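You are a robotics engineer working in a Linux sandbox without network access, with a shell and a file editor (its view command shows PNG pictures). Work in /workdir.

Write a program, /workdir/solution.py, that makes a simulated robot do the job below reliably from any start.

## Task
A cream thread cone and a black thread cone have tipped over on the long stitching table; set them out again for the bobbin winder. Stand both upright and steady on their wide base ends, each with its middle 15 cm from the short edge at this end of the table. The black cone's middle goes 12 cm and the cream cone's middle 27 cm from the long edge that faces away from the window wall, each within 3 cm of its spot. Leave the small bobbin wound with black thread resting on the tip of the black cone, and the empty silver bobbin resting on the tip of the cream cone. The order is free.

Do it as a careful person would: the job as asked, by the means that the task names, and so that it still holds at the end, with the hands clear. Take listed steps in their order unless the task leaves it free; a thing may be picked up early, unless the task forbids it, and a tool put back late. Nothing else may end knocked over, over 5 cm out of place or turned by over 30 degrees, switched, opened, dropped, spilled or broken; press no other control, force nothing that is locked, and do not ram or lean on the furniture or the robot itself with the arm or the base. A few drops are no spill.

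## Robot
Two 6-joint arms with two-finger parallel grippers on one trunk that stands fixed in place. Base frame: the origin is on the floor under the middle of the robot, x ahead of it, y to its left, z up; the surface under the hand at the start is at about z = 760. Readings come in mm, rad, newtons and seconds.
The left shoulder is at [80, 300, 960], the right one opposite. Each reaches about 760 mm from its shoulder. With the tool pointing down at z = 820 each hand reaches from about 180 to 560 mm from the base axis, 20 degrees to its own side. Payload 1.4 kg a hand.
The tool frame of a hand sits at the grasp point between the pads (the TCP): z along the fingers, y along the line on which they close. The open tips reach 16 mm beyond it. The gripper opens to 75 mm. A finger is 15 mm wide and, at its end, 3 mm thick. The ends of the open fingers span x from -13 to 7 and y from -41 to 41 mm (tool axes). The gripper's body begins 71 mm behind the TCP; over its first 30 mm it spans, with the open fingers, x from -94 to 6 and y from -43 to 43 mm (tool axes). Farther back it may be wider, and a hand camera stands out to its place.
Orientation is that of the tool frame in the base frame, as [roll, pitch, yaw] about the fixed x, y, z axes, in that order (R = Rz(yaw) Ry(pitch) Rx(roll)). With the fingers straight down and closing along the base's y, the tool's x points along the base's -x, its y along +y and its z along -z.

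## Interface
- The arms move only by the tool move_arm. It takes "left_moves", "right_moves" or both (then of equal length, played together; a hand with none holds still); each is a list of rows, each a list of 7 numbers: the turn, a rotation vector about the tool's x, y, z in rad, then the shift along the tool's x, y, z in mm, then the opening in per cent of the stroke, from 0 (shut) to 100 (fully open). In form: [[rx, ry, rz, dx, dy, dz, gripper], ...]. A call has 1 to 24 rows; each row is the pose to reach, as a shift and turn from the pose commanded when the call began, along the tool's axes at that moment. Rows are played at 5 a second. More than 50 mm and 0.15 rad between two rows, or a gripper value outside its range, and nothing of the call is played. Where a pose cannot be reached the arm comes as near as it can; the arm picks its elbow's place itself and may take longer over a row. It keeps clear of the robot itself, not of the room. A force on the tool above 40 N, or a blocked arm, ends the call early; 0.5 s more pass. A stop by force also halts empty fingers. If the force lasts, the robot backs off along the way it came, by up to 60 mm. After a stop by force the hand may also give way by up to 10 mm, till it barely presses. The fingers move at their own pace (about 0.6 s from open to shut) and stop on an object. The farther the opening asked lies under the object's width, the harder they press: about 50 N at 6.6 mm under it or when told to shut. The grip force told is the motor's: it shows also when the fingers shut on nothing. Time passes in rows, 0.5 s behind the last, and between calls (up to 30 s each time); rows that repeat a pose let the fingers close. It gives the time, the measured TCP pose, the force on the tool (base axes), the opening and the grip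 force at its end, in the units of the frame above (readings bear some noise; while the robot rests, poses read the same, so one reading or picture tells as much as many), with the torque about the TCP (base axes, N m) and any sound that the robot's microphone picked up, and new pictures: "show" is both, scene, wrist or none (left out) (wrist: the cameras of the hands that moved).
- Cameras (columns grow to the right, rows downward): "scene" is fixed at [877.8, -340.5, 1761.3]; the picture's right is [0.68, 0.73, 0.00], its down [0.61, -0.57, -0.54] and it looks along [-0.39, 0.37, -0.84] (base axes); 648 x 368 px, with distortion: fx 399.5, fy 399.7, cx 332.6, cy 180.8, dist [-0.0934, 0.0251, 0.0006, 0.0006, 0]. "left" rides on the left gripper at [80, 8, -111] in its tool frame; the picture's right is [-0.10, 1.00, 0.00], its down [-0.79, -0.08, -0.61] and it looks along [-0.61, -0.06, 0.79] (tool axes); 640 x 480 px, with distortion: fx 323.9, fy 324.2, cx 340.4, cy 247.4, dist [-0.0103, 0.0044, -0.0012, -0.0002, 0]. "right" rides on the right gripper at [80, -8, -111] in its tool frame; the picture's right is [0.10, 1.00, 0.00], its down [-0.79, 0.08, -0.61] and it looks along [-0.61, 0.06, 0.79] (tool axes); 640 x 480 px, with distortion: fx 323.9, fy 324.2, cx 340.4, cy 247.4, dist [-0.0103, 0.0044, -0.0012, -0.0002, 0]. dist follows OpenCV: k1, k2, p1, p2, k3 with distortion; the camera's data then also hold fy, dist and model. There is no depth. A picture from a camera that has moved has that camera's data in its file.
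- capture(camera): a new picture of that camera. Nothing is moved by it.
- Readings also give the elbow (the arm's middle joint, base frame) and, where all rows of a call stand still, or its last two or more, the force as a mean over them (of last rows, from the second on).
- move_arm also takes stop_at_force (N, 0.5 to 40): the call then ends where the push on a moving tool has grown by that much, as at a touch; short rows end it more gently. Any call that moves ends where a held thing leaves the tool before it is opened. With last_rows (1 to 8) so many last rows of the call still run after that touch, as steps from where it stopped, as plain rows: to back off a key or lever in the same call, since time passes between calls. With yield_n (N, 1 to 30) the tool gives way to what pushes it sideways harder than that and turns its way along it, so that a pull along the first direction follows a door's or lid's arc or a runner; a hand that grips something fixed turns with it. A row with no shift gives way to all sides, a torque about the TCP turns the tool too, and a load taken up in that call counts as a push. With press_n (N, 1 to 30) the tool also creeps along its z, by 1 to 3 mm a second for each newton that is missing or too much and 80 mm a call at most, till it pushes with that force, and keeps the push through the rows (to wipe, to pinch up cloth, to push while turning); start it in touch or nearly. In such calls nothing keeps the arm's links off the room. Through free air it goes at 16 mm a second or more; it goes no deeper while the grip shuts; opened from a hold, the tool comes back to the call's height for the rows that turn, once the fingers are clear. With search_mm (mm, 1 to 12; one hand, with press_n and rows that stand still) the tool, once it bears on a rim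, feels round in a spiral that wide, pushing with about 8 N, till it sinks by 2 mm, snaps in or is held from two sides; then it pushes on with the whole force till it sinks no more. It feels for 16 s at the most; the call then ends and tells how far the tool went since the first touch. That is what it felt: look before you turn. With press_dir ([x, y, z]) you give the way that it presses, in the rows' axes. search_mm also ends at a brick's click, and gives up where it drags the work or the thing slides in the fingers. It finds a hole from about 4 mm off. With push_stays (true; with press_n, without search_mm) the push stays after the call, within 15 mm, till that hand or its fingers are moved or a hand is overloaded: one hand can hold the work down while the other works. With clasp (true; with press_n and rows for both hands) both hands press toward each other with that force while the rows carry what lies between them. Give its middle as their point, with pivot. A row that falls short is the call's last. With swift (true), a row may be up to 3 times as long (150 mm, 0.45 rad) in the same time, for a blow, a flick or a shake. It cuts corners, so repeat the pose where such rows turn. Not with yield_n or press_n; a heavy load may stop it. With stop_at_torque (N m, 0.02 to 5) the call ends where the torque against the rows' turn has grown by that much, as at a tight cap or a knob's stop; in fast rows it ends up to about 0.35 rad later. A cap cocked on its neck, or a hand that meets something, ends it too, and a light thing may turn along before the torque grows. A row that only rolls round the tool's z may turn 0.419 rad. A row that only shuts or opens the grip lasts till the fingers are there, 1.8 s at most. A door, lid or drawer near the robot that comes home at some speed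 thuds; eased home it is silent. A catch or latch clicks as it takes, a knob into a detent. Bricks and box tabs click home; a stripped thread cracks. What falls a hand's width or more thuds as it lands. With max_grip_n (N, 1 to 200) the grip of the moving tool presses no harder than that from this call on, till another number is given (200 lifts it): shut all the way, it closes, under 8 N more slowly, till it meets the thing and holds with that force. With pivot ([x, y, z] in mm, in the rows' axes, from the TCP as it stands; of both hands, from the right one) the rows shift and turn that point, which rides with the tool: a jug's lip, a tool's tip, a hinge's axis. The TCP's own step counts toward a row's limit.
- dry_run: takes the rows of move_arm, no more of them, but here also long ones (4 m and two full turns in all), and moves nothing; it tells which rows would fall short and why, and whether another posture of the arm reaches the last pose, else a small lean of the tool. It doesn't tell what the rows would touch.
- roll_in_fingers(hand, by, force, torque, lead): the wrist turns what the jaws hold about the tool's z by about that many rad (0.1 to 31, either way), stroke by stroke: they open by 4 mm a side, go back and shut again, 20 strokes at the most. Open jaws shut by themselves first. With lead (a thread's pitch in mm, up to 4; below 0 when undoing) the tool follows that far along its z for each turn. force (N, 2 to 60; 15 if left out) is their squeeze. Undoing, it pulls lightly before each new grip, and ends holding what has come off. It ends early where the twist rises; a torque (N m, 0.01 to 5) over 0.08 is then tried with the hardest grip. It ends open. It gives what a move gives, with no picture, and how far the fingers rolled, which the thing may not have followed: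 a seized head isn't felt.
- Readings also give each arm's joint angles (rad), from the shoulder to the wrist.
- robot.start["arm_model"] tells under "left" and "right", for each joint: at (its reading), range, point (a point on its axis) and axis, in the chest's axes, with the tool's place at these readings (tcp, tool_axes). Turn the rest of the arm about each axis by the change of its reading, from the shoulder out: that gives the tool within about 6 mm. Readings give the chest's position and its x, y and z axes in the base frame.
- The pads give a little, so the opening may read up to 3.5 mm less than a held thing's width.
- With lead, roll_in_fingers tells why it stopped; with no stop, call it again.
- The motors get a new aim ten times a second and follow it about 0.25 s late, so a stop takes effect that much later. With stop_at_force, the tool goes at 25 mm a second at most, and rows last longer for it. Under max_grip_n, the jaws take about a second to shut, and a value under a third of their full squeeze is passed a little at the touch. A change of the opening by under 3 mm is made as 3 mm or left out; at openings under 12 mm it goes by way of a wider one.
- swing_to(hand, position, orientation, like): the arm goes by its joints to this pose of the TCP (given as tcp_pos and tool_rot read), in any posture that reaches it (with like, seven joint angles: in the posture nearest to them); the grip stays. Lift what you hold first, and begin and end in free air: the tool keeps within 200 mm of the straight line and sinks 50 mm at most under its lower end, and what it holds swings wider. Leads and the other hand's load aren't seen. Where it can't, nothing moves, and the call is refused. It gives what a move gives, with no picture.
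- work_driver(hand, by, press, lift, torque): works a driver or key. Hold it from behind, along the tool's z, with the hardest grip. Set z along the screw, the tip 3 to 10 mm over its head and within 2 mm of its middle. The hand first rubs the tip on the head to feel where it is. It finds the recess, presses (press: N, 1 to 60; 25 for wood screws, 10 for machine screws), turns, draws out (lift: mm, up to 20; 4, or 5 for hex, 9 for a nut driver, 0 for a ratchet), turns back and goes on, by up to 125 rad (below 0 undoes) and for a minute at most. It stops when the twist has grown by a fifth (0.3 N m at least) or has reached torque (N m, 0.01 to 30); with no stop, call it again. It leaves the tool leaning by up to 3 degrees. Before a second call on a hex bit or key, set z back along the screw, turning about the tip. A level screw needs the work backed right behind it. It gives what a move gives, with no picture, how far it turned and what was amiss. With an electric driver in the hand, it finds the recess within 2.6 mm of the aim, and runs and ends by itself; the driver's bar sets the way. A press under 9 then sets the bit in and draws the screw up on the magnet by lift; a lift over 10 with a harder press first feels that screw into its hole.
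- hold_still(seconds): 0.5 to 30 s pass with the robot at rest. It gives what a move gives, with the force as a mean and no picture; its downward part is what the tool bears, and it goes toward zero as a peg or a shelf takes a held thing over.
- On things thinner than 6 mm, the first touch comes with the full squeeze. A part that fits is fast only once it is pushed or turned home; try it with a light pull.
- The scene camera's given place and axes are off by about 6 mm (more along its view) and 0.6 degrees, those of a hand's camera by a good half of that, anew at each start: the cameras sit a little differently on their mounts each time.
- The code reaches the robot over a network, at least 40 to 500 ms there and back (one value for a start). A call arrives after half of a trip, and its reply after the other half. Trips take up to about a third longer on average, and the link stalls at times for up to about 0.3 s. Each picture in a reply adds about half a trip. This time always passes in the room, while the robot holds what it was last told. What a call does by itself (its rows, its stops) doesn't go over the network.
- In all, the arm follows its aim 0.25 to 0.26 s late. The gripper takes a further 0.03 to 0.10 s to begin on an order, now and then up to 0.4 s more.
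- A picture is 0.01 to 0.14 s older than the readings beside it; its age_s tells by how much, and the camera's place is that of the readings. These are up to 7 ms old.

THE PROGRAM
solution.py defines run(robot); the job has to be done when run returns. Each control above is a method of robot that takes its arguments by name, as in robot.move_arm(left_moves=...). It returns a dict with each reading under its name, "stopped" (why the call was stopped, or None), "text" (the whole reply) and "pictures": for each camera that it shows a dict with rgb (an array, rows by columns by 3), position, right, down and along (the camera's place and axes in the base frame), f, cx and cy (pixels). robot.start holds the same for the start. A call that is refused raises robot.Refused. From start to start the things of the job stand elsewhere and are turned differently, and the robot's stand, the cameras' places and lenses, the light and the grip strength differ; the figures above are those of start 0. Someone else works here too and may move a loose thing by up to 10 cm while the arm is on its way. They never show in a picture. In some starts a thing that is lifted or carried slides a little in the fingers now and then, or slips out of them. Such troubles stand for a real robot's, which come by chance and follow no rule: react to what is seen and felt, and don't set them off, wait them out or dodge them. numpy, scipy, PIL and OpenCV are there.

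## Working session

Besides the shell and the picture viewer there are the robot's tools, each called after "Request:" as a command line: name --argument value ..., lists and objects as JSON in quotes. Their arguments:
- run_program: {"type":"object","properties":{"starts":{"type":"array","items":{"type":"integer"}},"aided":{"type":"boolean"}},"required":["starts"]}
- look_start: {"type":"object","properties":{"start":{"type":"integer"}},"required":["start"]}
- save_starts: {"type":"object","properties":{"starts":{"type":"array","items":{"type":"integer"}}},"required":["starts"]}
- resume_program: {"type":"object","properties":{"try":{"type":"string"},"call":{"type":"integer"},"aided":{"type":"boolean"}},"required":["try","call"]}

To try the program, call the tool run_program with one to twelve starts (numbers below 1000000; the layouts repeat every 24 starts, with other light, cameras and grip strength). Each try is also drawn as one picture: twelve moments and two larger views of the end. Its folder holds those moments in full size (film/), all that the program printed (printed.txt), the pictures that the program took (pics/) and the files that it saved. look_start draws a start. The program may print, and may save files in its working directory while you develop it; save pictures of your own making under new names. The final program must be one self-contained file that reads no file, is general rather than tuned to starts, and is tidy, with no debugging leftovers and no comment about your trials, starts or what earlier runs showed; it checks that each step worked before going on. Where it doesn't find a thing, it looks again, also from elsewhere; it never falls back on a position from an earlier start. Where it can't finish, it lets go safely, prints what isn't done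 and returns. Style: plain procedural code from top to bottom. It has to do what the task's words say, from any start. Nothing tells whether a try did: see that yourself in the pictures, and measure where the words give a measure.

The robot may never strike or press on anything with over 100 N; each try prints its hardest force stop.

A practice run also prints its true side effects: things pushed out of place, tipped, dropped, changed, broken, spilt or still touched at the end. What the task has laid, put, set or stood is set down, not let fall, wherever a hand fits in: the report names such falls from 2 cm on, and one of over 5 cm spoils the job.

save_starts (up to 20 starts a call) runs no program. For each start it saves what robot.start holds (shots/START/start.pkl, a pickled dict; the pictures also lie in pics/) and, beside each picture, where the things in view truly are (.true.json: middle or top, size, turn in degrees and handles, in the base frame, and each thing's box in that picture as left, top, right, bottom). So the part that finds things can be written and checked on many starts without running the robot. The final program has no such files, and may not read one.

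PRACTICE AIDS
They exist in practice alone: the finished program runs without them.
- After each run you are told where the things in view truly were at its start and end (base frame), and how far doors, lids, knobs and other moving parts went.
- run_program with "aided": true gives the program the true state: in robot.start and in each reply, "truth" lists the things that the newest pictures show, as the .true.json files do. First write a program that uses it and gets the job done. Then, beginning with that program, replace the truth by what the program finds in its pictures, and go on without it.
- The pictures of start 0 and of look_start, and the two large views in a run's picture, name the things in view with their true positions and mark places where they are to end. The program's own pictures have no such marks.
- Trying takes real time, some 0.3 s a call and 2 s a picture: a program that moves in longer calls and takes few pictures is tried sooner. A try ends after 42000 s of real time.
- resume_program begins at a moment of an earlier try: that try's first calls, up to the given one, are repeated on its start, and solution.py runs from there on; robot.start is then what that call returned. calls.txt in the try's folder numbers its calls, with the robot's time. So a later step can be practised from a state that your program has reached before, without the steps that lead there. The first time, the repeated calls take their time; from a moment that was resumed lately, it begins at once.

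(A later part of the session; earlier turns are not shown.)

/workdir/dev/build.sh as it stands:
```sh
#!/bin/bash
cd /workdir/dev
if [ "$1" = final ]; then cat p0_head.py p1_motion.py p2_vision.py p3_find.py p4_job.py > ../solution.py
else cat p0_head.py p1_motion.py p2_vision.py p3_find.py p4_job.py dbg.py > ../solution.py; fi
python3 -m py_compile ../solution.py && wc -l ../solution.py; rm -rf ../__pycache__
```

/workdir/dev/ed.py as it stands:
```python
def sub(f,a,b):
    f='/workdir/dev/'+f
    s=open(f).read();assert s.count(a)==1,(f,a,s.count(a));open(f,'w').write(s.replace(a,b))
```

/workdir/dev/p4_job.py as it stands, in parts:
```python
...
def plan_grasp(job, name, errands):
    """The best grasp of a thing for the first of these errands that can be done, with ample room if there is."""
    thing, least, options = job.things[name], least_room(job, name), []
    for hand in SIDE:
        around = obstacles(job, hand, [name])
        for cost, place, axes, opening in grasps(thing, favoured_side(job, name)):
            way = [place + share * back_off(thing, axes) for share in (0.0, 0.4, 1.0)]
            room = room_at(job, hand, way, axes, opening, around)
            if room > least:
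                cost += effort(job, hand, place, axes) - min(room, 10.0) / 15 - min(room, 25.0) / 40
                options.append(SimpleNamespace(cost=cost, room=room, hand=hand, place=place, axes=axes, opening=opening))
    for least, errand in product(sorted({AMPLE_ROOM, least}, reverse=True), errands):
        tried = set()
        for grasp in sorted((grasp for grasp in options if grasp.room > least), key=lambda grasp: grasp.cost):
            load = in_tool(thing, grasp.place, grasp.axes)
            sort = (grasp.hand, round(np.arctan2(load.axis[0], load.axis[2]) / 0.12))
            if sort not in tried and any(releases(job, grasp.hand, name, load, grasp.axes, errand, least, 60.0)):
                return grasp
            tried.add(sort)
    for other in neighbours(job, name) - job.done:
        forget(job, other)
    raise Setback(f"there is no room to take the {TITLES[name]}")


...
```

```bash
cd /workdir/dev; cat p4_job.py | sed -n '330,470p'; cat p3_find.py
```

```text
        cone = sight(view, job.things[CONE_OF[name]], 60.0)
        stood = stood or cone is not None
        bobbin = cone and bobbin_on_tip(view, cone, name)
        if bobbin is not None:
            job.things.update({CONE_OF[name]: cone, name: bobbin})
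            forget(job, name)
            job.done.add(name)
            return
    for lost in [name] if stood else [name, CONE_OF[name]]:
        forget(job, lost)
    raise Setback(f"the {TITLES[name]} does not rest on the tip")


def set_cone(job, name):
    """Stand a cone on its spot, once the bobbins that it would crowd are out of the way."""
    for lost in (CONE_OF.keys() & job.last_seen) - job.things.keys() - job.done:
        hunt(job, lost)
    for _ in CONE_OF:
        crowding = [other for other in CONE_OF if other in job.things.keys() - job.done
                    and off_spot(job, name, job.things[other]) < 115.0]
        if crowding and job.attempts[name] < 4:
            put_aside(job, pick_up(job, crowding[0], ["aside"]))
    hand = pick_up(job, name, ["spot", "aside"] if job.attempts[name] else ["spot"])
    for tries_left in (2, 1, 0):
        pose = carry(job, hand, "spot")
        if pose is None:
            return put_aside(job, hand)
        touch_down(job, hand, spot(job, name) - pose[1] @ job.load[hand].centre, pose[1])
        cone = placed(job.load[hand], *read_pose(job, hand))
        align_with_scene(job, name, cone)
        if off_spot(job, name, cone) < 11.0 or not tries_left:
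            break
        rise(job, hand, 40.0)
    let_go(job, hand)
    check_cone(job, name, hand)
    check_spot(job, name, 17.0)


def place_over_tip(job, hand, height=None):
    """Where the tool has to be for the held bobbin to rest on the middle of its cone's tip, as its camera sees both.

    height is that of the tool when the bobbin bore on the tip, which is surer than the picture's depth.
    """
    view, (place, axes) = check_load(job, hand), read_pose(job, hand)
    bobbin = placed(job.load[hand], place, axes)
    cover(view, balls(bobbin.centre, 13.5))
    seat = seat_on(sight_again(job, view, CONE_OF[job.held], 40.0))
    if height is not None:
        seat = onto_plane(view, seat, bobbin.centre + (height - place[2]) * UP, UP)
    return place + seat - bobbin.centre


def set_bobbin(job, name):
    """Rest a bobbin on its cone's tip; one that has to be taken awkwardly is first put where it is handier."""
    hand = pick_up(job, name, ["tip", "aside"])
    name = job.held
    pose = carry(job, hand, "tip")
    if pose is None:
        return put_aside(job, hand)
    place, axes = place_over_tip(job, hand), pose[1]
    glide(job, hand, place + 12.0 * UP, axes, within=2.5)
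    place = place_over_tip(job, hand)
    glide(job, hand, place + 6.0 * UP, axes, within=2.0)
    touch_down(job, hand, place, axes)
    height = read_pose(job, hand)[0][2] - 0.5
    for allowed in (3.0, 3.0, 3.5, 4.0, 5.0, 6.0):
        relax(job, hand)  # pressed, the cone leans
        place, reached = place_over_tip(job, hand, height), read_pose(job, hand)[0]
        if level_distance(place, reached) < allowed and abs(reached[2] - height) < allowed:
            let_go(job, hand)
            return check_bobbin(job, name, hand)
        rise(job, hand, 8.0)
        glide(job, hand, place + 6.0 * UP, axes, within=2.0)
        glide(job, hand, place - 1.0 * UP, axes, pace=7.0)
    raise Setback(f"the {TITLES[name]} does not come onto the middle of the tip")


def review(job):
    """See that all that was done still holds."""
    for name, cone in CONE_OF.items():
        if name in job.done and cone in job.done:
            check_bobbin(job, name)
        elif cone in job.done:
            check_cone(job, cone)
    for name in SPOTS:
        if name in job.done:
            check_spot(job, name, 26.0)


def next_thing(job):
    """The cones come first, and a bobbin only when its cone stands; None when nothing more can be done."""
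    waiting = [name for name in TITLES if name not in job.done and job.attempts[name] < MOST_ATTEMPTS
               and (name in SPOTS or CONE_OF[name] in job.done)]
    return min(waiting, key=lambda name: (name not in SPOTS, job.attempts[name], name not in job.things), default=None)


def attend_to(job, name):
    if name not in job.things and not hunt(job, name):
        job.attempts[name] = MOST_ATTEMPTS
        raise Setback(f"the {TITLES[name]} is nowhere to be seen")
    try:
        (set_cone if name in SPOTS else set_bobbin)(job, name)
    finally:
        job.attempts[name] += 1


def try_to(job, step, *arguments):
    try:
        step(job, *arguments)
    except (Setback, job.robot.Refused) as trouble:
        print(f"Setback: {trouble}.")
        recover(job)
        return False
    return True


def run(robot):
    job = SimpleNamespace(
        robot=robot, reply=robot.start, aim={}, rest={}, opening=dict.fromkeys(SIDE, STROKE), load=dict.fromkeys(SIDE),
        held=None, mount_errors={hand: [] for hand in SIDE}, scene_shift=np.zeros(3), corner=None, table_axes=None,
        rail=np.zeros((0, 4)), clutter={}, things={}, last_seen={}, done=set(), attempts=dict.fromkeys(TITLES, 0))
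    for hand in SIDE:
        job.aim[hand] = read_pose(job, hand)
        job.rest[hand] = np.array([250.0, job.aim[hand][0][1], 940.0])
    try_to(job, find_table)
    if job.corner is None:
        print("Not done: the table is not to be seen, so nothing was moved.")
        return
    try_to(job, survey)
    for _ in range(4):
        while (name := next_thing(job)) is not None:
            try_to(job, attend_to, name)
        if try_to(job, review):
            break
    try_to(job, park_both)
    for name, title in TITLES.items():
        if name not in job.done:
            print(f"Not done: the {title} is not in its place.")

# ---------------------------------------------------------------- what the pictures show

def colours_at(view, points):
    """The colours at these points; NaN where the picture does not show them."""
    pixels = project(view, points)
    shown = in_picture(view, pixels) & (sample(view.hidden, pixels) == 0)
    return np.where(shown[..., None], sample(view.rgb, pixels), np.nan)


def white_in(view):
    pixels = view.rgb[::4, ::4].reshape(-1, 3)
    return np.median(pixels[pixels.min(1) >= np.percentile(pixels.min(1), 85)], axis=0)


def is_coloured(view, colours):
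    """Whether these are strong colours, once the camera's colour cast is taken out."""
    white = white_in(view)
    colours = colours * white.mean() / white
    return colours.max(-1) - colours.min(-1) > 0.3 * (colours.max(-1) + 25.0)


def table_in(view):
    """The corner where the near short edge meets the long edge away from the window, and the table's axes."""
    def step_up(points, inward, span):
        inner, outer = (colours_at(view, points + sign * span * inward).mean(-1) for sign in (1, -1))
        return np.nan_to_num((inner - outer) / (inner + outer + 60.0))

    origin, white = np.array([0.0, 450.0, TABLE_Z]), np.percentile(view.rgb.mean(2), 95)
    along, across = np.arange(80.0, 800.0, 4.0), np.arange(0.0, 1200.0, 4.0)
    grid = np.stack(np.broadcast_arrays(along[:, None], across, 0.0), -1)
    width = int(TABLE_WIDTH / 4.0)
    best = (0.0, None, None)
    for angle in np.radians(np.arange(-15.0, 15.1, 1.5)):
        axes = np.diag([1.0, -1.0, 1.0]) @ turn("z", angle)
        points = origin + grid @ axes
        end, side = (np.tanh(5 * step_up(points, axes[k], 8.0)) for k in (0, 1))
        end = np.cumsum(end * np.nan_to_num(colours_at(view, points + 20.0 * axes[0]).mean(-1) / white) ** 2, 1)
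        side = np.cumsum(side[::-1], 0)[::-1]
        score = (end[:, width:] - end[:, :-width] + side[:, :-width] - side[:, width:])[:len(along) // 2]
        if score.max() > best[0]:
            best = (score.max(), points[np.unravel_index(score.argmax(), score.shape)], axes)
    score, corner, axes = best
    if score < 120.0:
        return None
    for reach in (32.0, 12.0, 6.0):
        offsets, equations, misses = np.arange(-reach, reach + 0.1, 0.5), [], []
        for k, length in ((0, TABLE_WIDTH), (1, 380.0)):
            for run_along in np.arange(15.0, length - 10.0, 6.0):
                rise_in = step_up(corner + run_along * axes[1 - k] + offsets[:, None] * axes[k], axes[k], 2.5)
                if rise_in.max() > 0.1 and 0 < rise_in.argmax() < len(offsets) - 1:
                    equations.append([1 - k, k, run_along * (2 * k - 1)])
                    misses.append(offsets[rise_in.argmax()])
        equations, misses = np.array(equations), np.array(misses)
        if len(misses) < 30 or equations[:, :2].sum(0).min() < 10:
            return None
        weights = np.ones(len(misses))
        for _ in range(6):
            shift = np.linalg.lstsq(equations * weights[:, None], misses * weights, rcond=None)[0]
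            weights = 1 / np.hypot(1, (equations @ shift - misses) / 1.5)
        corner, axes = corner + shift[:2] @ axes[:2], axes @ turn("z", shift[2])
    return corner, axes


def table_grid(job, step):
    """Places on the part of the table that the arms can work on, and a little beyond its edges."""
    along, across = np.meshgrid(np.arange(-25.0, 580.0, step), np.arange(-25.0, TABLE_WIDTH, step))
    return on_table(job, along.ravel(), across.ravel())


def clutter_in(job, view):
    """Balls for the coloured things on the table: they stand wherever a whole column looks coloured."""
    places = table_grid(job, 25.0)
    places = places[table_margin(job, places) > 0]
    taken = places[is_coloured(view, colours_at(view, places[:, None] + np.outer([6, 40, 75], UP))).all(1)]
    return np.vstack([balls(taken + height * UP, 20.0) for height in (20.0, 50.0, 80.0, 105.0)])


def band_pixels(view, thing, lower, upper):
    """Pixels that show a round thing between two rims (height, radius)."""
    towards = unit(np.cross(thing.axis, np.cross(view.position - thing.centre, thing.axis)))
    angles = np.linspace(-np.pi, np.pi, 36, endpoint=False)[:, None]
    outward = np.cos(angles) * towards + np.sin(angles) * np.cross(thing.axis, towards)
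    normals = unit((upper[0] - lower[0]) * outward + (lower[1] - upper[1]) * thing.axis)
    points = np.array([thing.centre + height * thing.axis + radius * outward
                       for height, radius in np.linspace(lower, upper, 8)[1:-1]])
    pixels = project(view, points[np.sum(unit(view.position - points) * normals, -1) > 0.3])
    return pixels[in_picture(view, pixels) & (sample(view.hidden, pixels) == 0)]


def is_plain(view, thing):
    """Whether a fit looks as plain as a cone's side or a bobbin's top, unlike print or a heap of things."""
    pixels = band_pixels(view, thing, *(CONE[1:3] if thing.shape is CONE else [(5.75, 9.5), (5.75, 0.0)]))
    return np.sum(np.linalg.norm(sample(view.edges, pixels), axis=-1) > 1.5) < max(len(pixels) / 3, 4)


def cone_name(view, cone):
    """'black' or 'cream', by how light and how yellow the thread is beside the table; None if it is neither."""
    thread = sample(view.rgb, np.vstack([band_pixels(view, cone, *CONE[k:k + 2]) for k in (1, 2)]))
    if len(thread) < 9 or is_coloured(view, np.median(thread, axis=0)):
        return None
    white = white_in(view)
    not_overexposed = view.rgb[(view.rgb.max(2) < 245) & (view.rgb.min(2) > 0.55 * white.min())]
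    cast = np.median(np.vstack([not_overexposed, white]), axis=0)
    red, green, blue = np.median(thread, axis=0) / cast * cast.mean() / white.mean()
    creaminess = (red + green + blue) / 3 + 5.0 * ((red + green) / 2 - blue)
    return "black" if creaminess < 0.34 else "cream" if creaminess > 0.39 else None


def sound_fits(view, found, apart):
    """Those of these fits that are good, the best first, without any that is the same thing again."""
    kept = []
    for thing in sorted(found, key=lambda thing: -thing.merit):
        off_rays = [np.cross(thing.centre - other.centre, unit(other.centre - view.position)) for other in kept]
        if thing.score > FIRST_MATCH and is_plain(view, thing) and all(np.linalg.norm(v) > apart for v in off_rays):
            kept.append(thing)
    return kept


def cones_in(view, places):
    """The cones that lie or stand on these places of the table."""
    colours = colours_at(view, places + LYING_HEIGHT * UP)
    grey = places[np.isfinite(colours[:, 0]) & ~is_coloured(view, colours)]
    lying = [lying_axis(heading) for heading in np.radians(np.arange(0, 360, 9))]
    return sound_fits(view, search(view, CONE, grey + LYING_HEIGHT * UP, lying, 6.0, 6)
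                      + search(view, CONE, places + CONE[-1, 0] * UP, [UP], 6.0, 3), 38.0)


def bobbins_in(view, places):
    return sound_fits(view, search(view, SOME_BOBBIN, places + SOME_BOBBIN[-1, 0] * UP, [UP], 2.5, 7), 16.0)


def is_side_view(view, thing):
    return unit(view.position - thing.centre)[2] < np.sin(np.radians(22.0))


def sight(view, thing, radius):
    """Where a picture shows a thing that should be within this radius of its noted place; else None.

    From the side a bobbin shows which one it is, and then its size tells how far off it is.
    """
    is_cone = thing.shape is CONE
    if not is_cone and is_side_view(view, thing):
        ray = unit(thing.centre - view.position)
        centres = grid_round(thing.centre, radius, 2.0, np.linalg.svd(ray[None])[2][1:])
        found = [bobbin for shape, depth in product(BOBBINS.values(), (-14.0, 0.0, 14.0))
                 for bobbin in search(view, shape, centres + depth * ray, [UP], 2.0, 1, SIDE_LOOSENESS)]
    else:
        found = [fit(view, thing, looseness(view, thing.centre))]
        if found[0].score < 0.6:
            step = 4.0 if is_cone else 2.0
            axes = [thing.axis] if stands(thing) else [turn("z", angle) @ thing.axis for angle in (-0.1, 0.0, 0.1)]
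            found += search(view, thing.shape, grid_round(thing.centre, radius, step), axes, step, 2)
    for other in sorted(found, key=lambda other: -other.score):
        doubt = np.interp(level_distance(other.centre, thing.centre), (15.0, 55.0), (BOBBIN_MATCH, FIRST_MATCH))
        if other.score > (CONE_MATCH if is_cone else doubt) and is_plain(view, other):
            return other
    return None


def bobbin_on_tip(view, cone, name):
    """The bobbin that rests on this cone's tip; else None. Off the middle, the bare tip may look like one."""
    seat = seat_on(cone)
    for bobbin in search(view, BOBBINS[name], grid_round(seat, 12.0, 2.0), [cone.axis], 2.0, 3,
                         np.array([10.0, 10.0, 1.5, 0.02, 0.02, 0.2])):
        off_middle = np.linalg.norm(bobbin.centre - seat)
        if off_middle < 13.0 and bobbin.score > TIP_MATCH + 0.01 * off_middle:
            return bobbin
    return None


def hide(view, cone):
    """Keep a cone, and what may rest on its tip, from being taken for something else."""
    heights = np.array([-52.0, -38.0, -22.0, -5.0, 12.0, 30.0, 52.0, 64.0])
    cover(view, balls(cone.centre + np.outer(heights, cone.axis), [32, 31, 30, 28, 26, 25, 15, 16]))


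def take_in(job, view):
    """Note the clutter, cones and bobbins that a hand's picture shows; gives the names of the things seen.

    The bobbins look alike: each gets the name of the nearest one known, and the fingers tell later which it is.
    """
    def in_sight(places):
        return places[np.linalg.norm(places - view.position, axis=1) < 2.0 * (view.position[2] - TABLE_Z) + 60.0]

    job.clutter["hand"] = clutter_in(job, view)
    view, seen = SimpleNamespace(**{**vars(view), "hidden": view.hidden.copy()}), {}
    for name in SPOTS.keys() & job.done:
        hide(view, sight(view, job.things[name], 50.0) or job.things[name])
    if SPOTS.keys() - job.done:
        for cone in cones_in(view, in_sight(table_grid(job, 6.0))):
            name = cone_name(view, cone)
            if name is not None and name not in job.done:
                seen.setdefault(name, cone)
            hide(view, cone)
    for bobbin in bobbins_in(view, in_sight(table_grid(job, 2.5))):
        apart = {name: level_distance(job.things[name].centre, bobbin.centre) if name in job.things else 90.0
                 for name in CONE_OF if name not in job.done and name not in seen}
        if apart and min(apart.values()) < 140.0:
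            seen[min(apart, key=apart.get)] = bobbin
    job.things.update(seen)
    return seen.keys()


# ---------------------------------------------------------------- looking round

def find_table(job):
    """Find the table in the scene camera's picture; if the arms are in the way, they move and it looks again."""
    for shifts in ((0.0, 0.0), (110.0, 110.0), (-110.0, 110.0)):
        for hand, shift in zip(SIDE, shifts):
            park(job, hand, np.array([0.0, shift, 0.0]))
        view = look(job, "scene")
        table = table_in(view)
        if table is not None:
            job.corner, job.table_axes = table
            post = on_table(job, *RAIL_POST, np.arange(0.0, RAIL_HEIGHT, 20.0))
            bar = on_table(job, np.arange(RAIL_POST[0], 800.0, 20.0), RAIL_POST[1], RAIL_HEIGHT)
            job.rail = balls(np.vstack([post, bar]), 25.0)
            job.clutter["scene"] = clutter_in(job, view)
            return


def look_at(job, target, side, height, hands=tuple(SIDE)):
    """A picture of a place from a hand at this height over the table, facing as nearly as it can to this side."""
    options = []
    for hand in hands:
        around = obstacles(job, hand)
        for heading, lean in product(np.radians(np.arange(-90, 91, 15)), np.radians((0, 15, 30, 45))):
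            axes = tool_axes(heading, lean)
            place = target + axes[:, 2] * (TABLE_Z + height - target[2]) / axes[2, 2]
            room = room_at(job, hand, [place], axes, STROKE, around)
            if room > 15.0:
                cost = abs(heading - side) + abs(lean - 0.3) + effort(job, hand, place, axes) - min(room, 40.0) / 40
                options.append((cost, hand, place, axes))
    if not options:
        return None
    _, hand, place, axes = min(options, key=lambda option: option[0])
    make_way(job, hand)
    job.opening[hand] = STROKE
    travel(job, hand, place, axes)
    return look(job, hand)


def survey(job):
    """Look over the table, from its end to where the arms' reach ends."""
    for along in WIDE_LOOKS:
        view = look_at(job, on_table(job, along, TABLE_WIDTH / 2), LOOKING_SIDES[0], 220.0)
        if view is not None:
            take_in(job, view)


def hunt(job, name):
    """Look for a thing where it was last, then all over the table, from far and near and from several sides."""
    targets = [(job.last_seen.pop(name), 170.0)] if name in job.last_seen else []
    targets += [(on_table(job, along, TABLE_WIDTH / 2), 220.0) for along in WIDE_LOOKS[::-1]]
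    targets += [(on_table(job, *place), 170.0) for place in product((80.0, 240.0, 400.0), (450.0, 290.0, 110.0))]
    for side, (target, height) in product(LOOKING_SIDES, targets):
        view = look_at(job, target, side, height)
        if view is not None and name in take_in(job, view):
            return True
    return False


def views_of(job, name, hand=None):
    """Pictures of a standing cone, one by one: from where this hand is, then from several sides."""
    if hand is not None:
        yield look(job, hand)
    for side in LOOKING_SIDES:
        view = look_at(job, job.things[name].centre + 20.0 * UP, side, 190.0)
        if view is not None:
            yield view


def footing(view, cone):
    """How well the foot of a standing cone fits: an edge belongs at its rim, and none across the thread above it."""
    towards = unit((view.position - cone.centre) * [1, 1, 0])
    outward = np.array([turn("z", angle) @ towards for angle in np.linspace(-0.8, 0.8, 9)])[:, None]
    heights = np.arange(-65.0, 21.0, 2.5)[:, None]
    pixels = project(view, cone.centre + heights * UP + np.interp(heights, *CONE.T) * outward)
    match = edge_match(sample(view.edges, pixels), unit(pixels[:, -1:] - pixels[:, :1]))
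    match *= sample(view.hidden, pixels) == 0
    return np.mean(match[:, :5].max(1) - match[:, 8:].max(1))


def align_with_scene(job, name, cone):
    """Shift the table so that it lies to this standing cone as the scene camera shows it, if it does."""
    view = look(job, "scene")
    centre = cone.centre * [1, 1, 0] + (TABLE_Z + CONE[-1, 0]) * UP
    shape = CROWNED_CONE if is_crowned(job, name) else CONE
    found = search(view, shape, grid_round(centre, 40.0, 3.0), [UP], 3.0, 5)
    seen = max(found, key=lambda other: other.merit + 0.3 * footing(view, other), default=None)
    if seen is None or seen.score < (HELD_MATCH if job.held else FREE_MATCH):
        return False
    shift = (centre - seen.centre) * [1, 1, 0]
    job.scene_shift = job.scene_shift + shift
    job.corner = job.corner + shift
    job.rail = job.rail + np.r_[shift, 0.0]
    job.clutter["scene"] = job.clutter["scene"] + np.r_[shift, 0.0]
    return True
```

```bash
cd /workdir/dev; cat p2_vision.py; cat dbg.py; cat lg.sh
```

```text
# ---------------------------------------------------------------- pictures

FINGER_CORNERS = np.array([(7, 0, 16), (7, 3, 16), (-9, 0, 16), (-17, 0, 0), (7, 0, -71), (7, 30, -52), (7, 30, -71),
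                           (-94, 0, -66), (-94, 30, -66)])
BODY_CORNERS = np.array([(x, y, z) for x in (7, -94) for y in (-48, 48) for z in (-62, -101)])
FINGER_END = np.array([(6, 0.5, 16), (6, 3.2, 16), (6, 7.6, -10), (-4.2, 0.5, 16), (-20.3, 0, 0)])
EDGE_NORMALS = np.float32([(np.cos(angle), np.sin(angle)) for angle in np.arange(12) * np.pi / 12])


def project(view, points):
    """Pixel columns and rows of points; those behind the camera land far outside the picture."""
    seen = (points - view.position) @ view.axes.T
    depth = np.maximum(seen[..., 2], 1e-3)
    x, y = np.clip(seen[..., 0] / depth, -3, 3), np.clip(seen[..., 1] / depth, -3, 3)
    k1, k2, p1, p2, k3 = view.dist
    r2 = np.minimum(x * x + y * y, 2.0)
    radial = 1 + r2 * (k1 + r2 * (k2 + r2 * k3))
    bent = np.stack([x * radial + 2 * p1 * x * y + p2 * (r2 + 2 * x * x),
                     y * radial + 2 * p2 * x * y + p1 * (r2 + 2 * y * y)], -1)
    return view.middle + view.focal * bent


def pixels_per_mm(view, points):
    return view.focal[0] / np.maximum((points - view.position) @ view.axes[2], 1.0)


def in_picture(view, pixels, border=2):
    return np.all((pixels >= border) & (pixels < np.array(view.rgb.shape[1::-1]) - 1 - border), axis=-1)


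def sample(image, pixels):
    """Values of an image between its pixels."""
    if image.ndim == 3:
        return np.stack([sample(image[..., k], pixels) for k in range(image.shape[2])], -1)
    return ndimage.map_coordinates(image, [pixels[..., 1], pixels[..., 0]], output=float, order=1, mode="nearest")


def cover(view, bodies):
    """Mark the parts of a picture that these balls hide."""
    for ball in bodies:
        sight = ball[:3] - view.position
        if sight @ view.axes[2] > ball[3]:
            across = unit(np.cross(sight, view.axes[1]))
            angles = np.linspace(0, 2 * np.pi, 16, endpoint=False)[:, None]
            rim = ball[:3] + ball[3] * (np.cos(angles) * across + np.sin(angles) * np.cross(unit(sight), across))
            cv2.fillConvexPoly(view.hidden, np.round(project(view, rim)).astype(np.int32), 1)


def sharp_edges(rgb):
    """The gradient at sharp edges, in units of the picture's grain; soft shadows are left out."""
    def gradient(sigma):
        smooth = cv2.GaussianBlur(rgb.astype(np.float32), (0, 0), sigma)
        return np.stack([cv2.Scharr(smooth, -1, 1, 0), cv2.Scharr(smooth, -1, 0, 1)], -1) / 32.0

    def brightness_and_tint(g):
        return np.stack([g.mean(2), (g[:, :, 1] - g[:, :, 2]) / 2, (g[:, :, 1] - g[:, :, 0]) / 2], 2)

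    fine, coarse = brightness_and_tint(gradient(0.8)), brightness_and_tint(gradient(2.6))
    size = np.linalg.norm(fine, axis=-1) + 1e-6
    sharp = np.clip(size - np.sum(fine * coarse, -1) / size, 0, size)
    bright = rgb.mean(2) > 0.6 * np.percentile(rgb, 90)
    grain = 0.6 + 1.5 * np.median(size[bright], axis=0)
    edges = fine * (sharp / size / grain)[..., None]
    best = np.argmax(sharp / grain, axis=2)[..., None, None]
    return np.take_along_axis(edges, best, 2)[:, :, 0]


def glare_in(rgb):
    """Where a picture is burnt out, so that it shows no edges."""
    grey = cv2.GaussianBlur(rgb.mean(2), (0, 0), 1.0)
    return cv2.erode((grey > 0.975 * np.percentile(grey, 99.5)).astype(np.uint8), np.ones((3, 3), np.uint8))


def make_view(picture):
    rgb = np.asarray(picture["rgb"])
    return SimpleNamespace(
        rgb=rgb, edges=sharp_edges(rgb), glare=glare_in(rgb), hidden=np.zeros(rgb.shape[:2], np.uint8), hand=None,
        position=np.array(picture["position"], float), dist=picture.get("dist", np.zeros(5)),
        axes=np.array([picture["right"], picture["down"], picture["along"]], float),
        focal=np.array([picture["f"], picture.get("fy", picture["f"])]),
        middle=np.array([picture["cx"], picture["cy"]]))


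def mount_error(view, place, axes, opening):
    """How far a hand's camera sits from its given place, as the fingertips in its picture tell; else None."""
    grey = view.rgb.mean(2).astype(np.float32)
    slopes, misses = [], []
    for side in (1, -1):
        corners = place + ((FINGER_END + [0, opening / 2, 0]) * [1, side, 1]) @ axes.T
        pixels = project(view, corners)
        left, top = np.round(pixels[0]).astype(int) - [16, 8]
        wedge = np.full((256, 256), 255, np.uint8)
        cv2.fillConvexPoly(wedge, cv2.convexHull(((pixels - [left, top] + 0.5) * 8).astype(np.int32)), 0)
        wedge = cv2.resize(wedge.astype(np.float32), (32, 32), interpolation=cv2.INTER_AREA)
        likeness = cv2.matchTemplate(grey[top - 30:top + 62, left - 30:left + 62],
                                     cv2.GaussianBlur(wedge, (0, 0), 0.7), cv2.TM_CCOEFF_NORMED)
        _, best, _, where = cv2.minMaxLoc(cv2.resize(likeness, None, fx=5, fy=5, interpolation=cv2.INTER_CUBIC))
        if best < 0.9:
            return None
        slopes.append((project(view, corners[0] - axes.T) - pixels[0]).T)
        misses.append((np.array(where) - 2) / 5 - 30)
    error, residue = np.linalg.lstsq(np.vstack(slopes), np.hstack(misses), rcond=None)[:2]
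    return error if residue[0] < 5.0 else None


def steady_picture(job, camera):
    """A picture that is like the one before it; a hand may sway for a while without its readings showing it."""
    before = None
    for count in range(8):
        picture = job.robot.capture(camera=camera)["pictures"][camera]
        small = cv2.resize(np.asarray(picture["rgb"], np.float32).mean(2), (160, 120), interpolation=cv2.INTER_AREA)
        if camera == "scene" or count and np.percentile(np.abs(small / small.mean() - before), 99) < 0.25:
            break
        if count:
            job.reply = job.robot.hold_still(seconds=0.5)
        before = small / small.mean()
    return picture


def look(job, camera):
    """A new picture, in which what the robot and the rail hide is marked."""
    view = make_view(steady_picture(job, camera))
    if camera == "scene":
        view.position = view.position + job.scene_shift
        cover(view, job.rail - [0, 0, 0, 8])
    for hand in SIDE:
        place, axes = read_pose(job, hand)
        opening = job.reply[hand + "_opening"]
        if hand == camera:
            error = mount_error(view, place, axes, opening) if job.load[hand] is None else None
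            job.mount_errors[hand] += [] if error is None else [error]
            view.position = view.position + axes @ np.median(job.mount_errors[hand] or [np.zeros(3)], axis=0)
            view.hand = place
            finger = FINGER_CORNERS + [0, opening / 2, 0]
            for corners in (finger, finger * [1, -1, 1], BODY_CORNERS):
                pixels = np.round(project(view, place + corners @ axes.T)).astype(np.int32)
                cv2.fillConvexPoly(view.hidden, cv2.convexHull(pixels), 1)
        else:
            cover(view, arm_balls(hand, joints_for(hand, place, axes), opening))
    view.hidden = cv2.dilate(view.hidden, np.ones((5, 5), np.uint8))
    return view


# ---------------------------------------------------------------- fitting round things to the edges in a picture

def outline(view, thing):
    """Points on the visible rims and sides of a round thing, and the direction of the edge at each."""
    heights, radii = thing.shape.T
    spacing = radii.max() / 6.5
    sight = view.position - thing.centre
    towards = unit(sight - (sight @ thing.axis) * thing.axis)
    frame = np.array([towards, np.cross(thing.axis, towards), thing.axis])
    eye = frame @ sight
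    face_out, face_up = np.r_[0, np.diff(heights), 0], np.r_[-1, -np.diff(radii), 1]
    points, tangents = [], []
    for k, (height, radius) in enumerate(thing.shape):
        angles = np.linspace(0, 2 * np.pi, int(2 * np.pi * np.sqrt(radius * radii.max()) / spacing), endpoint=False)
        facing = [face_out[j] * (eye[0] * np.cos(angles) - radius) + face_up[j] * (eye[2] - height) > 0
                  for j in (k, k + 1)]
        convex = face_out[k] * face_up[k + 1] > face_up[k] * face_out[k + 1]
        angles = angles[facing[0] | facing[1] if convex else facing[0] & facing[1]]
        points.append(np.column_stack([radius * np.cos(angles), radius * np.sin(angles), 0 * angles + height]))
        tangents.append(np.column_stack([-np.sin(angles), np.cos(angles), 0 * angles]))
        if face_out[k + 1] > 2 * spacing:
            graze = (radius - face_up[k + 1] * (eye[2] - height) / face_out[k + 1]) / max(eye[0], 1e-6)
            for side in (-1, 1) if abs(graze) < 1 else ():
                ends = np.column_stack([np.outer(radii[k:k + 2], [graze, side * np.sqrt(1 - graze ** 2)]),
                                        heights[k:k + 2]])
                line = np.linspace(*ends, int(1.5 * face_out[k + 1] / spacing) + 2)[1:-1]
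                points.append(line)
                tangents.append(np.tile(unit(ends[1] - ends[0]), (len(line), 1)))
    points, tangents = np.vstack(points), np.vstack(tangents)
    cuts = np.linspace(heights[0], heights[-1], 20)[1:-1]
    cut_heights, cut_radii = np.r_[heights, cuts], np.r_[radii, np.interp(cuts, heights, radii)]
    rays = eye - points
    share = (cut_heights - points[:, 2:]) / (rays[:, 2:] + 1e-9)
    off_axis = np.hypot(points[:, :1] + share * rays[:, :1], points[:, 1:2] + share * rays[:, 1:2])
    free = ~np.any((share > 1e-6) & (share < 1) & (off_axis < cut_radii - 0.15), axis=1)
    return thing.centre + points[free] @ frame, tangents[free] @ frame


def outline_in_picture(view, thing):
    """The points of an outline, their pixels, the normals there and the share of the outline's length at each."""
    points, tangents = outline(view, thing)
    pixels = project(view, points)
    along = project(view, points + 0.2 * tangents) - pixels
    lengths = np.linalg.norm(along, axis=1) / pixels_per_mm(view, points)
    return points, pixels, unit(along)[:, ::-1] * [1, -1], lengths / (lengths.sum() + 1e-9)


def edge_match(edges, normals):
    """From 0 to 1: how clearly there is an edge across these normals."""
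    power = edges[..., 0] ** 2 + edges[..., 1] ** 2 + 1e-6
    aligned = (edges[..., 0] * normals[..., 0] + edges[..., 1] * normals[..., 1]) ** 2 / power
    return power / (1 + power) * (aligned ** 2) ** 2


def refine(view, start, guess, loose):
    """Shift and tilt a thing till its outline lies on the picture's edges, and score the match.

    loose tells how far it may be from the guess: shifts along and turns about x, y and z.
    """
    change = np.r_[start.centre - guess.centre, np.cross(guess.axis, start.axis)]
    thing = start
    first_reach = np.clip(0.13 * guess.shape[:, 1].max() * pixels_per_mm(view, guess.centre), 2.0, 8.0)
    for reach in np.geomspace(first_reach, 1.3, 7):
        points, pixels, normals, shares = outline_in_picture(view, thing)
        shown = in_picture(view, pixels) & (sample(view.hidden, pixels) == 0)
        if shown.sum() < 12:
            return Thing(shape=guess.shape, centre=guess.centre, axis=guess.axis, score=0.0, merit=-1.0)
        points, pixels, normals, shares = points[shown], pixels[shown], normals[shown], shares[shown]
        offsets = np.arange(-np.ceil(2 * reach), np.ceil(2 * reach) + 1)
        edges = sample(view.edges, pixels[:, None] + offsets[:, None] * normals[:, None])
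        across = np.abs(np.sum(edges * normals[:, None], -1))
        before, peak, after = across[:, :-2], across[:, 1:-1], across[:, 2:]
        places = offsets[1:-1] + 0.5 * (after - before) / np.maximum(2 * peak - before - after, 1e-6)
        match = edge_match(edges, normals[:, None])[:, 1:-1] * (peak >= before) * (peak > after)
        match *= np.exp(-0.5 * (places / reach) ** 2)
        best = np.arange(len(points)), match.argmax(1)
        miss, weight = np.where(match[best] > 0, places[best], 0.0), match[best]
        moves = np.array([np.broadcast_to(e, points.shape) for e in np.eye(3)]
                         + [np.cross(e, points - thing.centre) for e in np.eye(3)])
        slopes = 1e3 * np.sum((project(view, points + 1e-3 * moves) - pixels) * normals, -1).T
        stiffness = 3.0 / np.square(loose)
        change = change + np.linalg.solve(slopes.T @ (weight[:, None] * slopes) + np.diag(stiffness),
                                          slopes.T @ (weight * miss) - stiffness * change)
        thing = Thing(shape=guess.shape, centre=guess.centre + change[:3],
                      axis=Rotation.from_rotvec(change[3:]).apply(guess.axis))
    telling = shares * (1.0 - 0.7 * sample(view.glare, pixels) * (1.0 - weight))
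    facing = np.square(normals @ EDGE_NORMALS.T) * telling[:, None]
    on_average, at_worst = weight @ telling / telling.sum(), np.min(weight @ facing / (facing.sum(0) + 1e-6))
    thing.score = (on_average + at_worst) / 2 * min(shares.sum() / 0.75, 1.0)
    thing.merit = thing.score - 0.01 * np.sum(np.square(change / loose))
    return thing


def fit(view, guess, loose):
    """Refine from the guess, then again from jolted copies of the best fit, which escape a false hold."""
    best = refine(view, guess, guess, loose)
    size = guess.shape[:, 1].max()
    for count, jolt in enumerate(np.random.default_rng(0).normal(size=(12, 7))):
        if count >= 2 and best.score < 0.18:
            break
        sight = unit(best.centre - view.position)
        centre = best.centre + 0.07 * size * jolt[:3] + sight * jolt[3] * min(loose[2], 12.0)
        axis = Rotation.from_rotvec(jolt[4:] * np.minimum(loose[3:], 0.05)).apply(unit(best.axis + 0.3 * guess.axis))
        again = refine(view, Thing(shape=guess.shape, centre=centre, axis=axis), guess, loose)
        best = max(best, again, key=lambda thing: thing.merit)
    return best


def edge_maps(view, reach):
    """For each direction, how near each pixel is to such an edge; the picture gets a blank frame."""
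    disc = cv2.getStructuringElement(cv2.MORPH_ELLIPSE, (2 * reach + 1, 2 * reach + 1))
    maps = [edge_match(view.edges, normal) * (view.hidden == 0) for normal in EDGE_NORMALS]
    maps = np.array([cv2.GaussianBlur(cv2.dilate(m, disc), (0, 0), 0.6 * reach) for m in maps])
    return np.pad(maps - 0.8 * maps.mean(0), ((0, 0), (1, 1), (1, 1)))


def search(view, shape, centres, axes, step, count, loose=None):
    """The best fits of a shape among all these centres (step mm apart) and axes, the best first."""
    plain = (np.linalg.norm(view.edges, axis=-1) < 1.5) | (view.hidden > 0)
    to_edge = sample(cv2.distanceTransform(plain.astype(np.uint8), cv2.DIST_L2, 3), project(view, centres))
    centres = centres[in_picture(view, project(view, centres), -30)
                      & ((centres - view.position) @ view.axes[2] > 70.0)
                      & (to_edge < 1.2 * shape[:, 1].max() * pixels_per_mm(view, centres))]
    if len(centres) == 0:
        return []
    cell = max(40.0, 0.17 * np.linalg.norm(centres - view.position, axis=1).min())
    _, cell_of = np.unique(np.floor(centres / cell), axis=0, return_inverse=True)
    maps, scores, best_axes = {}, np.full(len(centres), -1.0), np.zeros((len(centres), 3))
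    for index in range(cell_of.max() + 1):
        members = np.flatnonzero(cell_of.ravel() == index)
        middle = centres[members].mean(0)
        reach = int(np.clip(round(0.55 * step * pixels_per_mm(view, middle)), 1, 5))
        if reach not in maps:
            maps[reach] = edge_maps(view, reach)
        shifts = project(view, centres[members]) - project(view, middle)
        for axis in axes:
            _, pixels, normals, shares = outline_in_picture(view, Thing(shape=shape, centre=middle, axis=axis))
            bins = np.abs(normals @ EDGE_NORMALS.T).argmax(1)
            columns = np.clip(pixels[:, 0] + shifts[:, :1] + 1.5, 0, view.rgb.shape[1] + 1).astype(int)
            rows = np.clip(pixels[:, 1] + shifts[:, 1:] + 1.5, 0, view.rgb.shape[0] + 1).astype(int)
            score = maps[reach][bins, rows, columns] @ shares
            better = score > scores[members]
            scores[members[better]], best_axes[members[better]] = score[better], axis
    found = []
    while len(found) < count and scores.max() > 0.05:
        best = scores.argmax()
        guess = Thing(shape=shape, centre=centres[best], axis=best_axes[best])
        found.append(fit(view, guess, looseness(view, guess.centre) if loose is None else loose))
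        scores[np.linalg.norm(centres - centres[best], axis=1) < 0.6 * shape[:, 1].max()] = -1.0
    return sorted(found, key=lambda thing: -thing.merit)


def looseness(view, centre):
    """How far a thing that rests at a known height may seem shifted and turned; a hand's camera is less sure."""
    if view.hand is None:
        return np.array([15.0, 15.0, 1.5, 0.015, 0.015, 0.2])
    return np.array([15.0, 15.0, 4.0 + 0.03 * np.linalg.norm(centre - view.hand), 0.05, 0.05, 0.2])


def grid_round(centre, radius, step, plane=np.eye(3)[:2]):
    line = np.arange(-(radius // step), radius // step + 1) * step
    shifts = np.array(list(product(line, line)))
    return centre + shifts[np.linalg.norm(shifts, axis=1) <= radius] @ plane


def onto_plane(view, point, origin, normal):
    """The place on this plane that a picture shows at the same pixel as this point."""
    ray = point - view.position
    return view.position + ray * ((origin - view.position) @ normal) / (ray @ normal)


def lying_axis(heading):
    """The axis of a lying cone whose base lies towards the heading, as seen from its tip."""
    return turn("z", heading) @ turn("y", -LYING_TILT) @ UP



import pickle, time, copy
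np.set_printoptions(precision=1, suppress=True, linewidth=220)
_D = SimpleNamespace(n=0, job=None, t0=time.time(), truth=None, fits=[])
_print = print


def log(*a):
    with open("log.txt", "a") as f:
        _print((f"[{_D.job.reply['time_s']:.0f}|{time.time() - _D.t0:.0f}] " if _D.job else "") + " ".join(map(str, a)).replace("np.float64", "").replace("array", ""), file=f)


def print(*a):
    log("PRINT", *a)
    _print(*a)


def _s(t):
    if t is None:
        return "None"
    return f"({getattr(t, 'score', 0):.2f} {t.centre} ax {(100 * t.axis).round().astype(int)})"


def _wrap(name, before=None, after=None):
    f = globals()[name]

    def g(*a, **k):
        if hasattr(a[0], "robot"):
            _D.job = a[0]
        if before:
            log(name, before(*a, **k))
        r = f(*a, **k)
        if after:
            log(name, "->", after(r, *a, **k))
        return r
    globals()[name] = g


_follow = follow


def follow(job, hand, poses, pace=30.0, **o):
    _D.job = job
    try:
        _follow(job, hand, poses, pace, **o)
    finally:
        r = job.reply
        ex = {a: b for a, b in r.items() if not a.startswith(("left_", "right_", "chest", "left joints", "right joints")) and a not in ("pictures", "truth", "text", "taken", "time_s", "stopped")}
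        p, R = read_pose(job, hand)
        log("      mv", hand, len(poses), "at", p, "defl", p - job.aim[hand][0], "F", r[hand + "_force"], "q2 %.2f" % joints_for(hand, p, R)[2], "op", r[hand + "_opening"], r[hand + "_grasp_force"], ("EXTRA", ex) if ex else "")


_look = look


def look(job, camera):
    _D.job = job
    robot, got = job.robot, {}
    smalls = []

    def capture(camera):
        got["r"] = robot.capture(camera=camera)
        smalls.append(cv2.resize(np.asarray(got["r"]["pictures"][camera]["rgb"], np.float32).mean(2), (160, 120), interpolation=cv2.INTER_AREA))
        return got["r"]
    job.robot = SimpleNamespace(capture=capture, hold_still=robot.hold_still)
    try:
        view = _look(job, camera)
    finally:
        job.robot = robot
    import inspect
    tag = [f.function for f in inspect.stack(0)[1:5] if f.function not in ("g", "look_at", "views_of")][0]
    state = {k: v for k, v in vars(job).items() if k != "robot"}
    state["reply"] = {k: v for k, v in job.reply.items() if k not in ("pictures", "arm_model", "truth")}
    v = {k: x for k, x in vars(view).items() if k not in ("edges", "rgb", "hidden", "glare")}
    pickle.dump(dict(job=state, view=v, rgb=cv2.imencode(".png", view.rgb)[1], hidden=cv2.imencode(".png", view.hidden)[1], truth=got["r"].get("truth")), open(f"v{_D.n:03d}_{camera}_{tag}.pkl", "wb"))
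    log(f"  LOOK {_D.n} {camera} {tag}", [int(100 * np.percentile(np.abs(a / a.mean() - b / b.mean()), 99)) for a, b in zip(smalls, smalls[1:])], "TRUE " + "; ".join(f"{t['name'][:6]} {t['centre']} {t['tilt']}" for t in got["r"]["truth"] if "centre" in t and ('cone' in t['name'] or 'bobbin' in t['name'])) if got["r"].get("truth") else "")
    _D.n += 1
    _D.fits = []
    return view


_wrap("table_in", after=lambda r, v: r and (r[0], np.degrees(r[1][0, 1])))
_wrap("cones_in", after=lambda r, v, *a: " ".join(_s(t) + str(cone_name(v, t)) for t in r if t.score > .25))
_wrap("bobbins_in", after=lambda r, v, *a: " ".join(_s(t) for t in r))
_wrap("place_over_tip", after=lambda r, job, h, height=None: (height, r - read_pose(job, h)[0]))
_wrap("reach_round", after=lambda r, job, n, g: _s(in_tool(r, *read_pose(job, g.hand))))
_wrap("name_by_feel", after=lambda r, job, n, w: (n, w, r))
_fit = fit


def fit(view, guess, loose):
    _D.fits.append(_fit(view, guess, loose))
    return _D.fits[-1]


_wrap("take_in", after=lambda r, job, v: (list(r), "clutter", len(job.clutter["hand"]) // 4, "mounts", {h: len(m) for h, m in job.mount_errors.items()}))
_wrap("sight", after=lambda r, v, t, rad: _s(r) + (f" moved {r.centre - t.centre}" if r else f" {[round(t.score, 2) for t in _D.fits[-3:]]}"))
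_wrap("bobbin_on_tip", after=lambda r, v, c, n: _s(r) + (f" off {r.centre - seat_on(c)}" if r else ""))
_wrap("plan_grasp", after=lambda g, job, n, e: f"{n} {e} {g.hand} cost {g.cost:.2f} {g.place} head {np.degrees(heading_of(g.axes)):.0f} lean {np.degrees(np.arccos(-g.axes[2, 2])):.0f} op {g.opening} room {room_at(job, g.hand, [g.place], g.axes, g.opening, obstacles(job, g.hand, [n])):.0f}")
_wrap("carry", after=lambda r, job, h, e: r and f"{e} {r[0]} head {np.degrees(heading_of(r[1])):.0f} lean {np.degrees(np.arccos(-r[1][2, 2])):.0f}")
_wrap("check_load", after=lambda r, job, h: (_s(job.load[h]), [round(t.score, 2) for t in _D.fits]))
_wrap("align_with_scene", after=lambda r, job, n, c: (r, "shift", job.scene_shift, "corner", job.corner, {n: (c.centre - spot(job, n))[:2] for n in SPOTS if off_spot(job, n, c) < 80}))
for _n in ("attend_to", "hunt", "pick_up", "put_aside", "let_go", "recover", "review", "touch_down", "check_cone", "check_bobbin", "check_spot"):
    _wrap(_n, before=lambda job, *a: "=== " + " ".join(str(x) for x in a if not isinstance(x, np.ndarray)))
_run = run


def run(robot):
    try:
        _run(robot)
    finally:
        log("END", _D.job.done, _D.job.attempts)
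#!/bin/bash
# lg.sh run [from-regex] : condensed log ; T=1 keeps truth
f=$(ls -d /workdir/runs/*$1)/log.txt
if [ -n "$MV" ]; then cat $f; else grep -v -E "  mv |touch_down|sight -> None \[(0.0, )?0.0\]|_in -> $" $f; fi | if [ -n "$T" ]; then sed -E 's/\.0//g'; else sed -E 's/TRUE.*//'; fi | sed -E 's/, .mounts.*//; s/\|[0-9]+\]/]/' | awk -v p="${2:-.}" '$0~p{f=1} f' | cut -c1-${W:-170}
```

```bash
cd /workdir/dev; python3 - <<'E'
from ed import sub
sub('p4_job.py','''                options.append(SimpleNamespace(cost=cost, room=room, hand=hand, place=place, axes=axes, opening=opening))
''','''                options.append(SimpleNamespace(cost=cost, room=room, hand=hand, place=place, axes=axes,
                                               opening=opening))
''')
E
awk 'length>120{print FILENAME": "FNR}' p*.py; ./build.sh
```

```text
1652 ../solution.py
```

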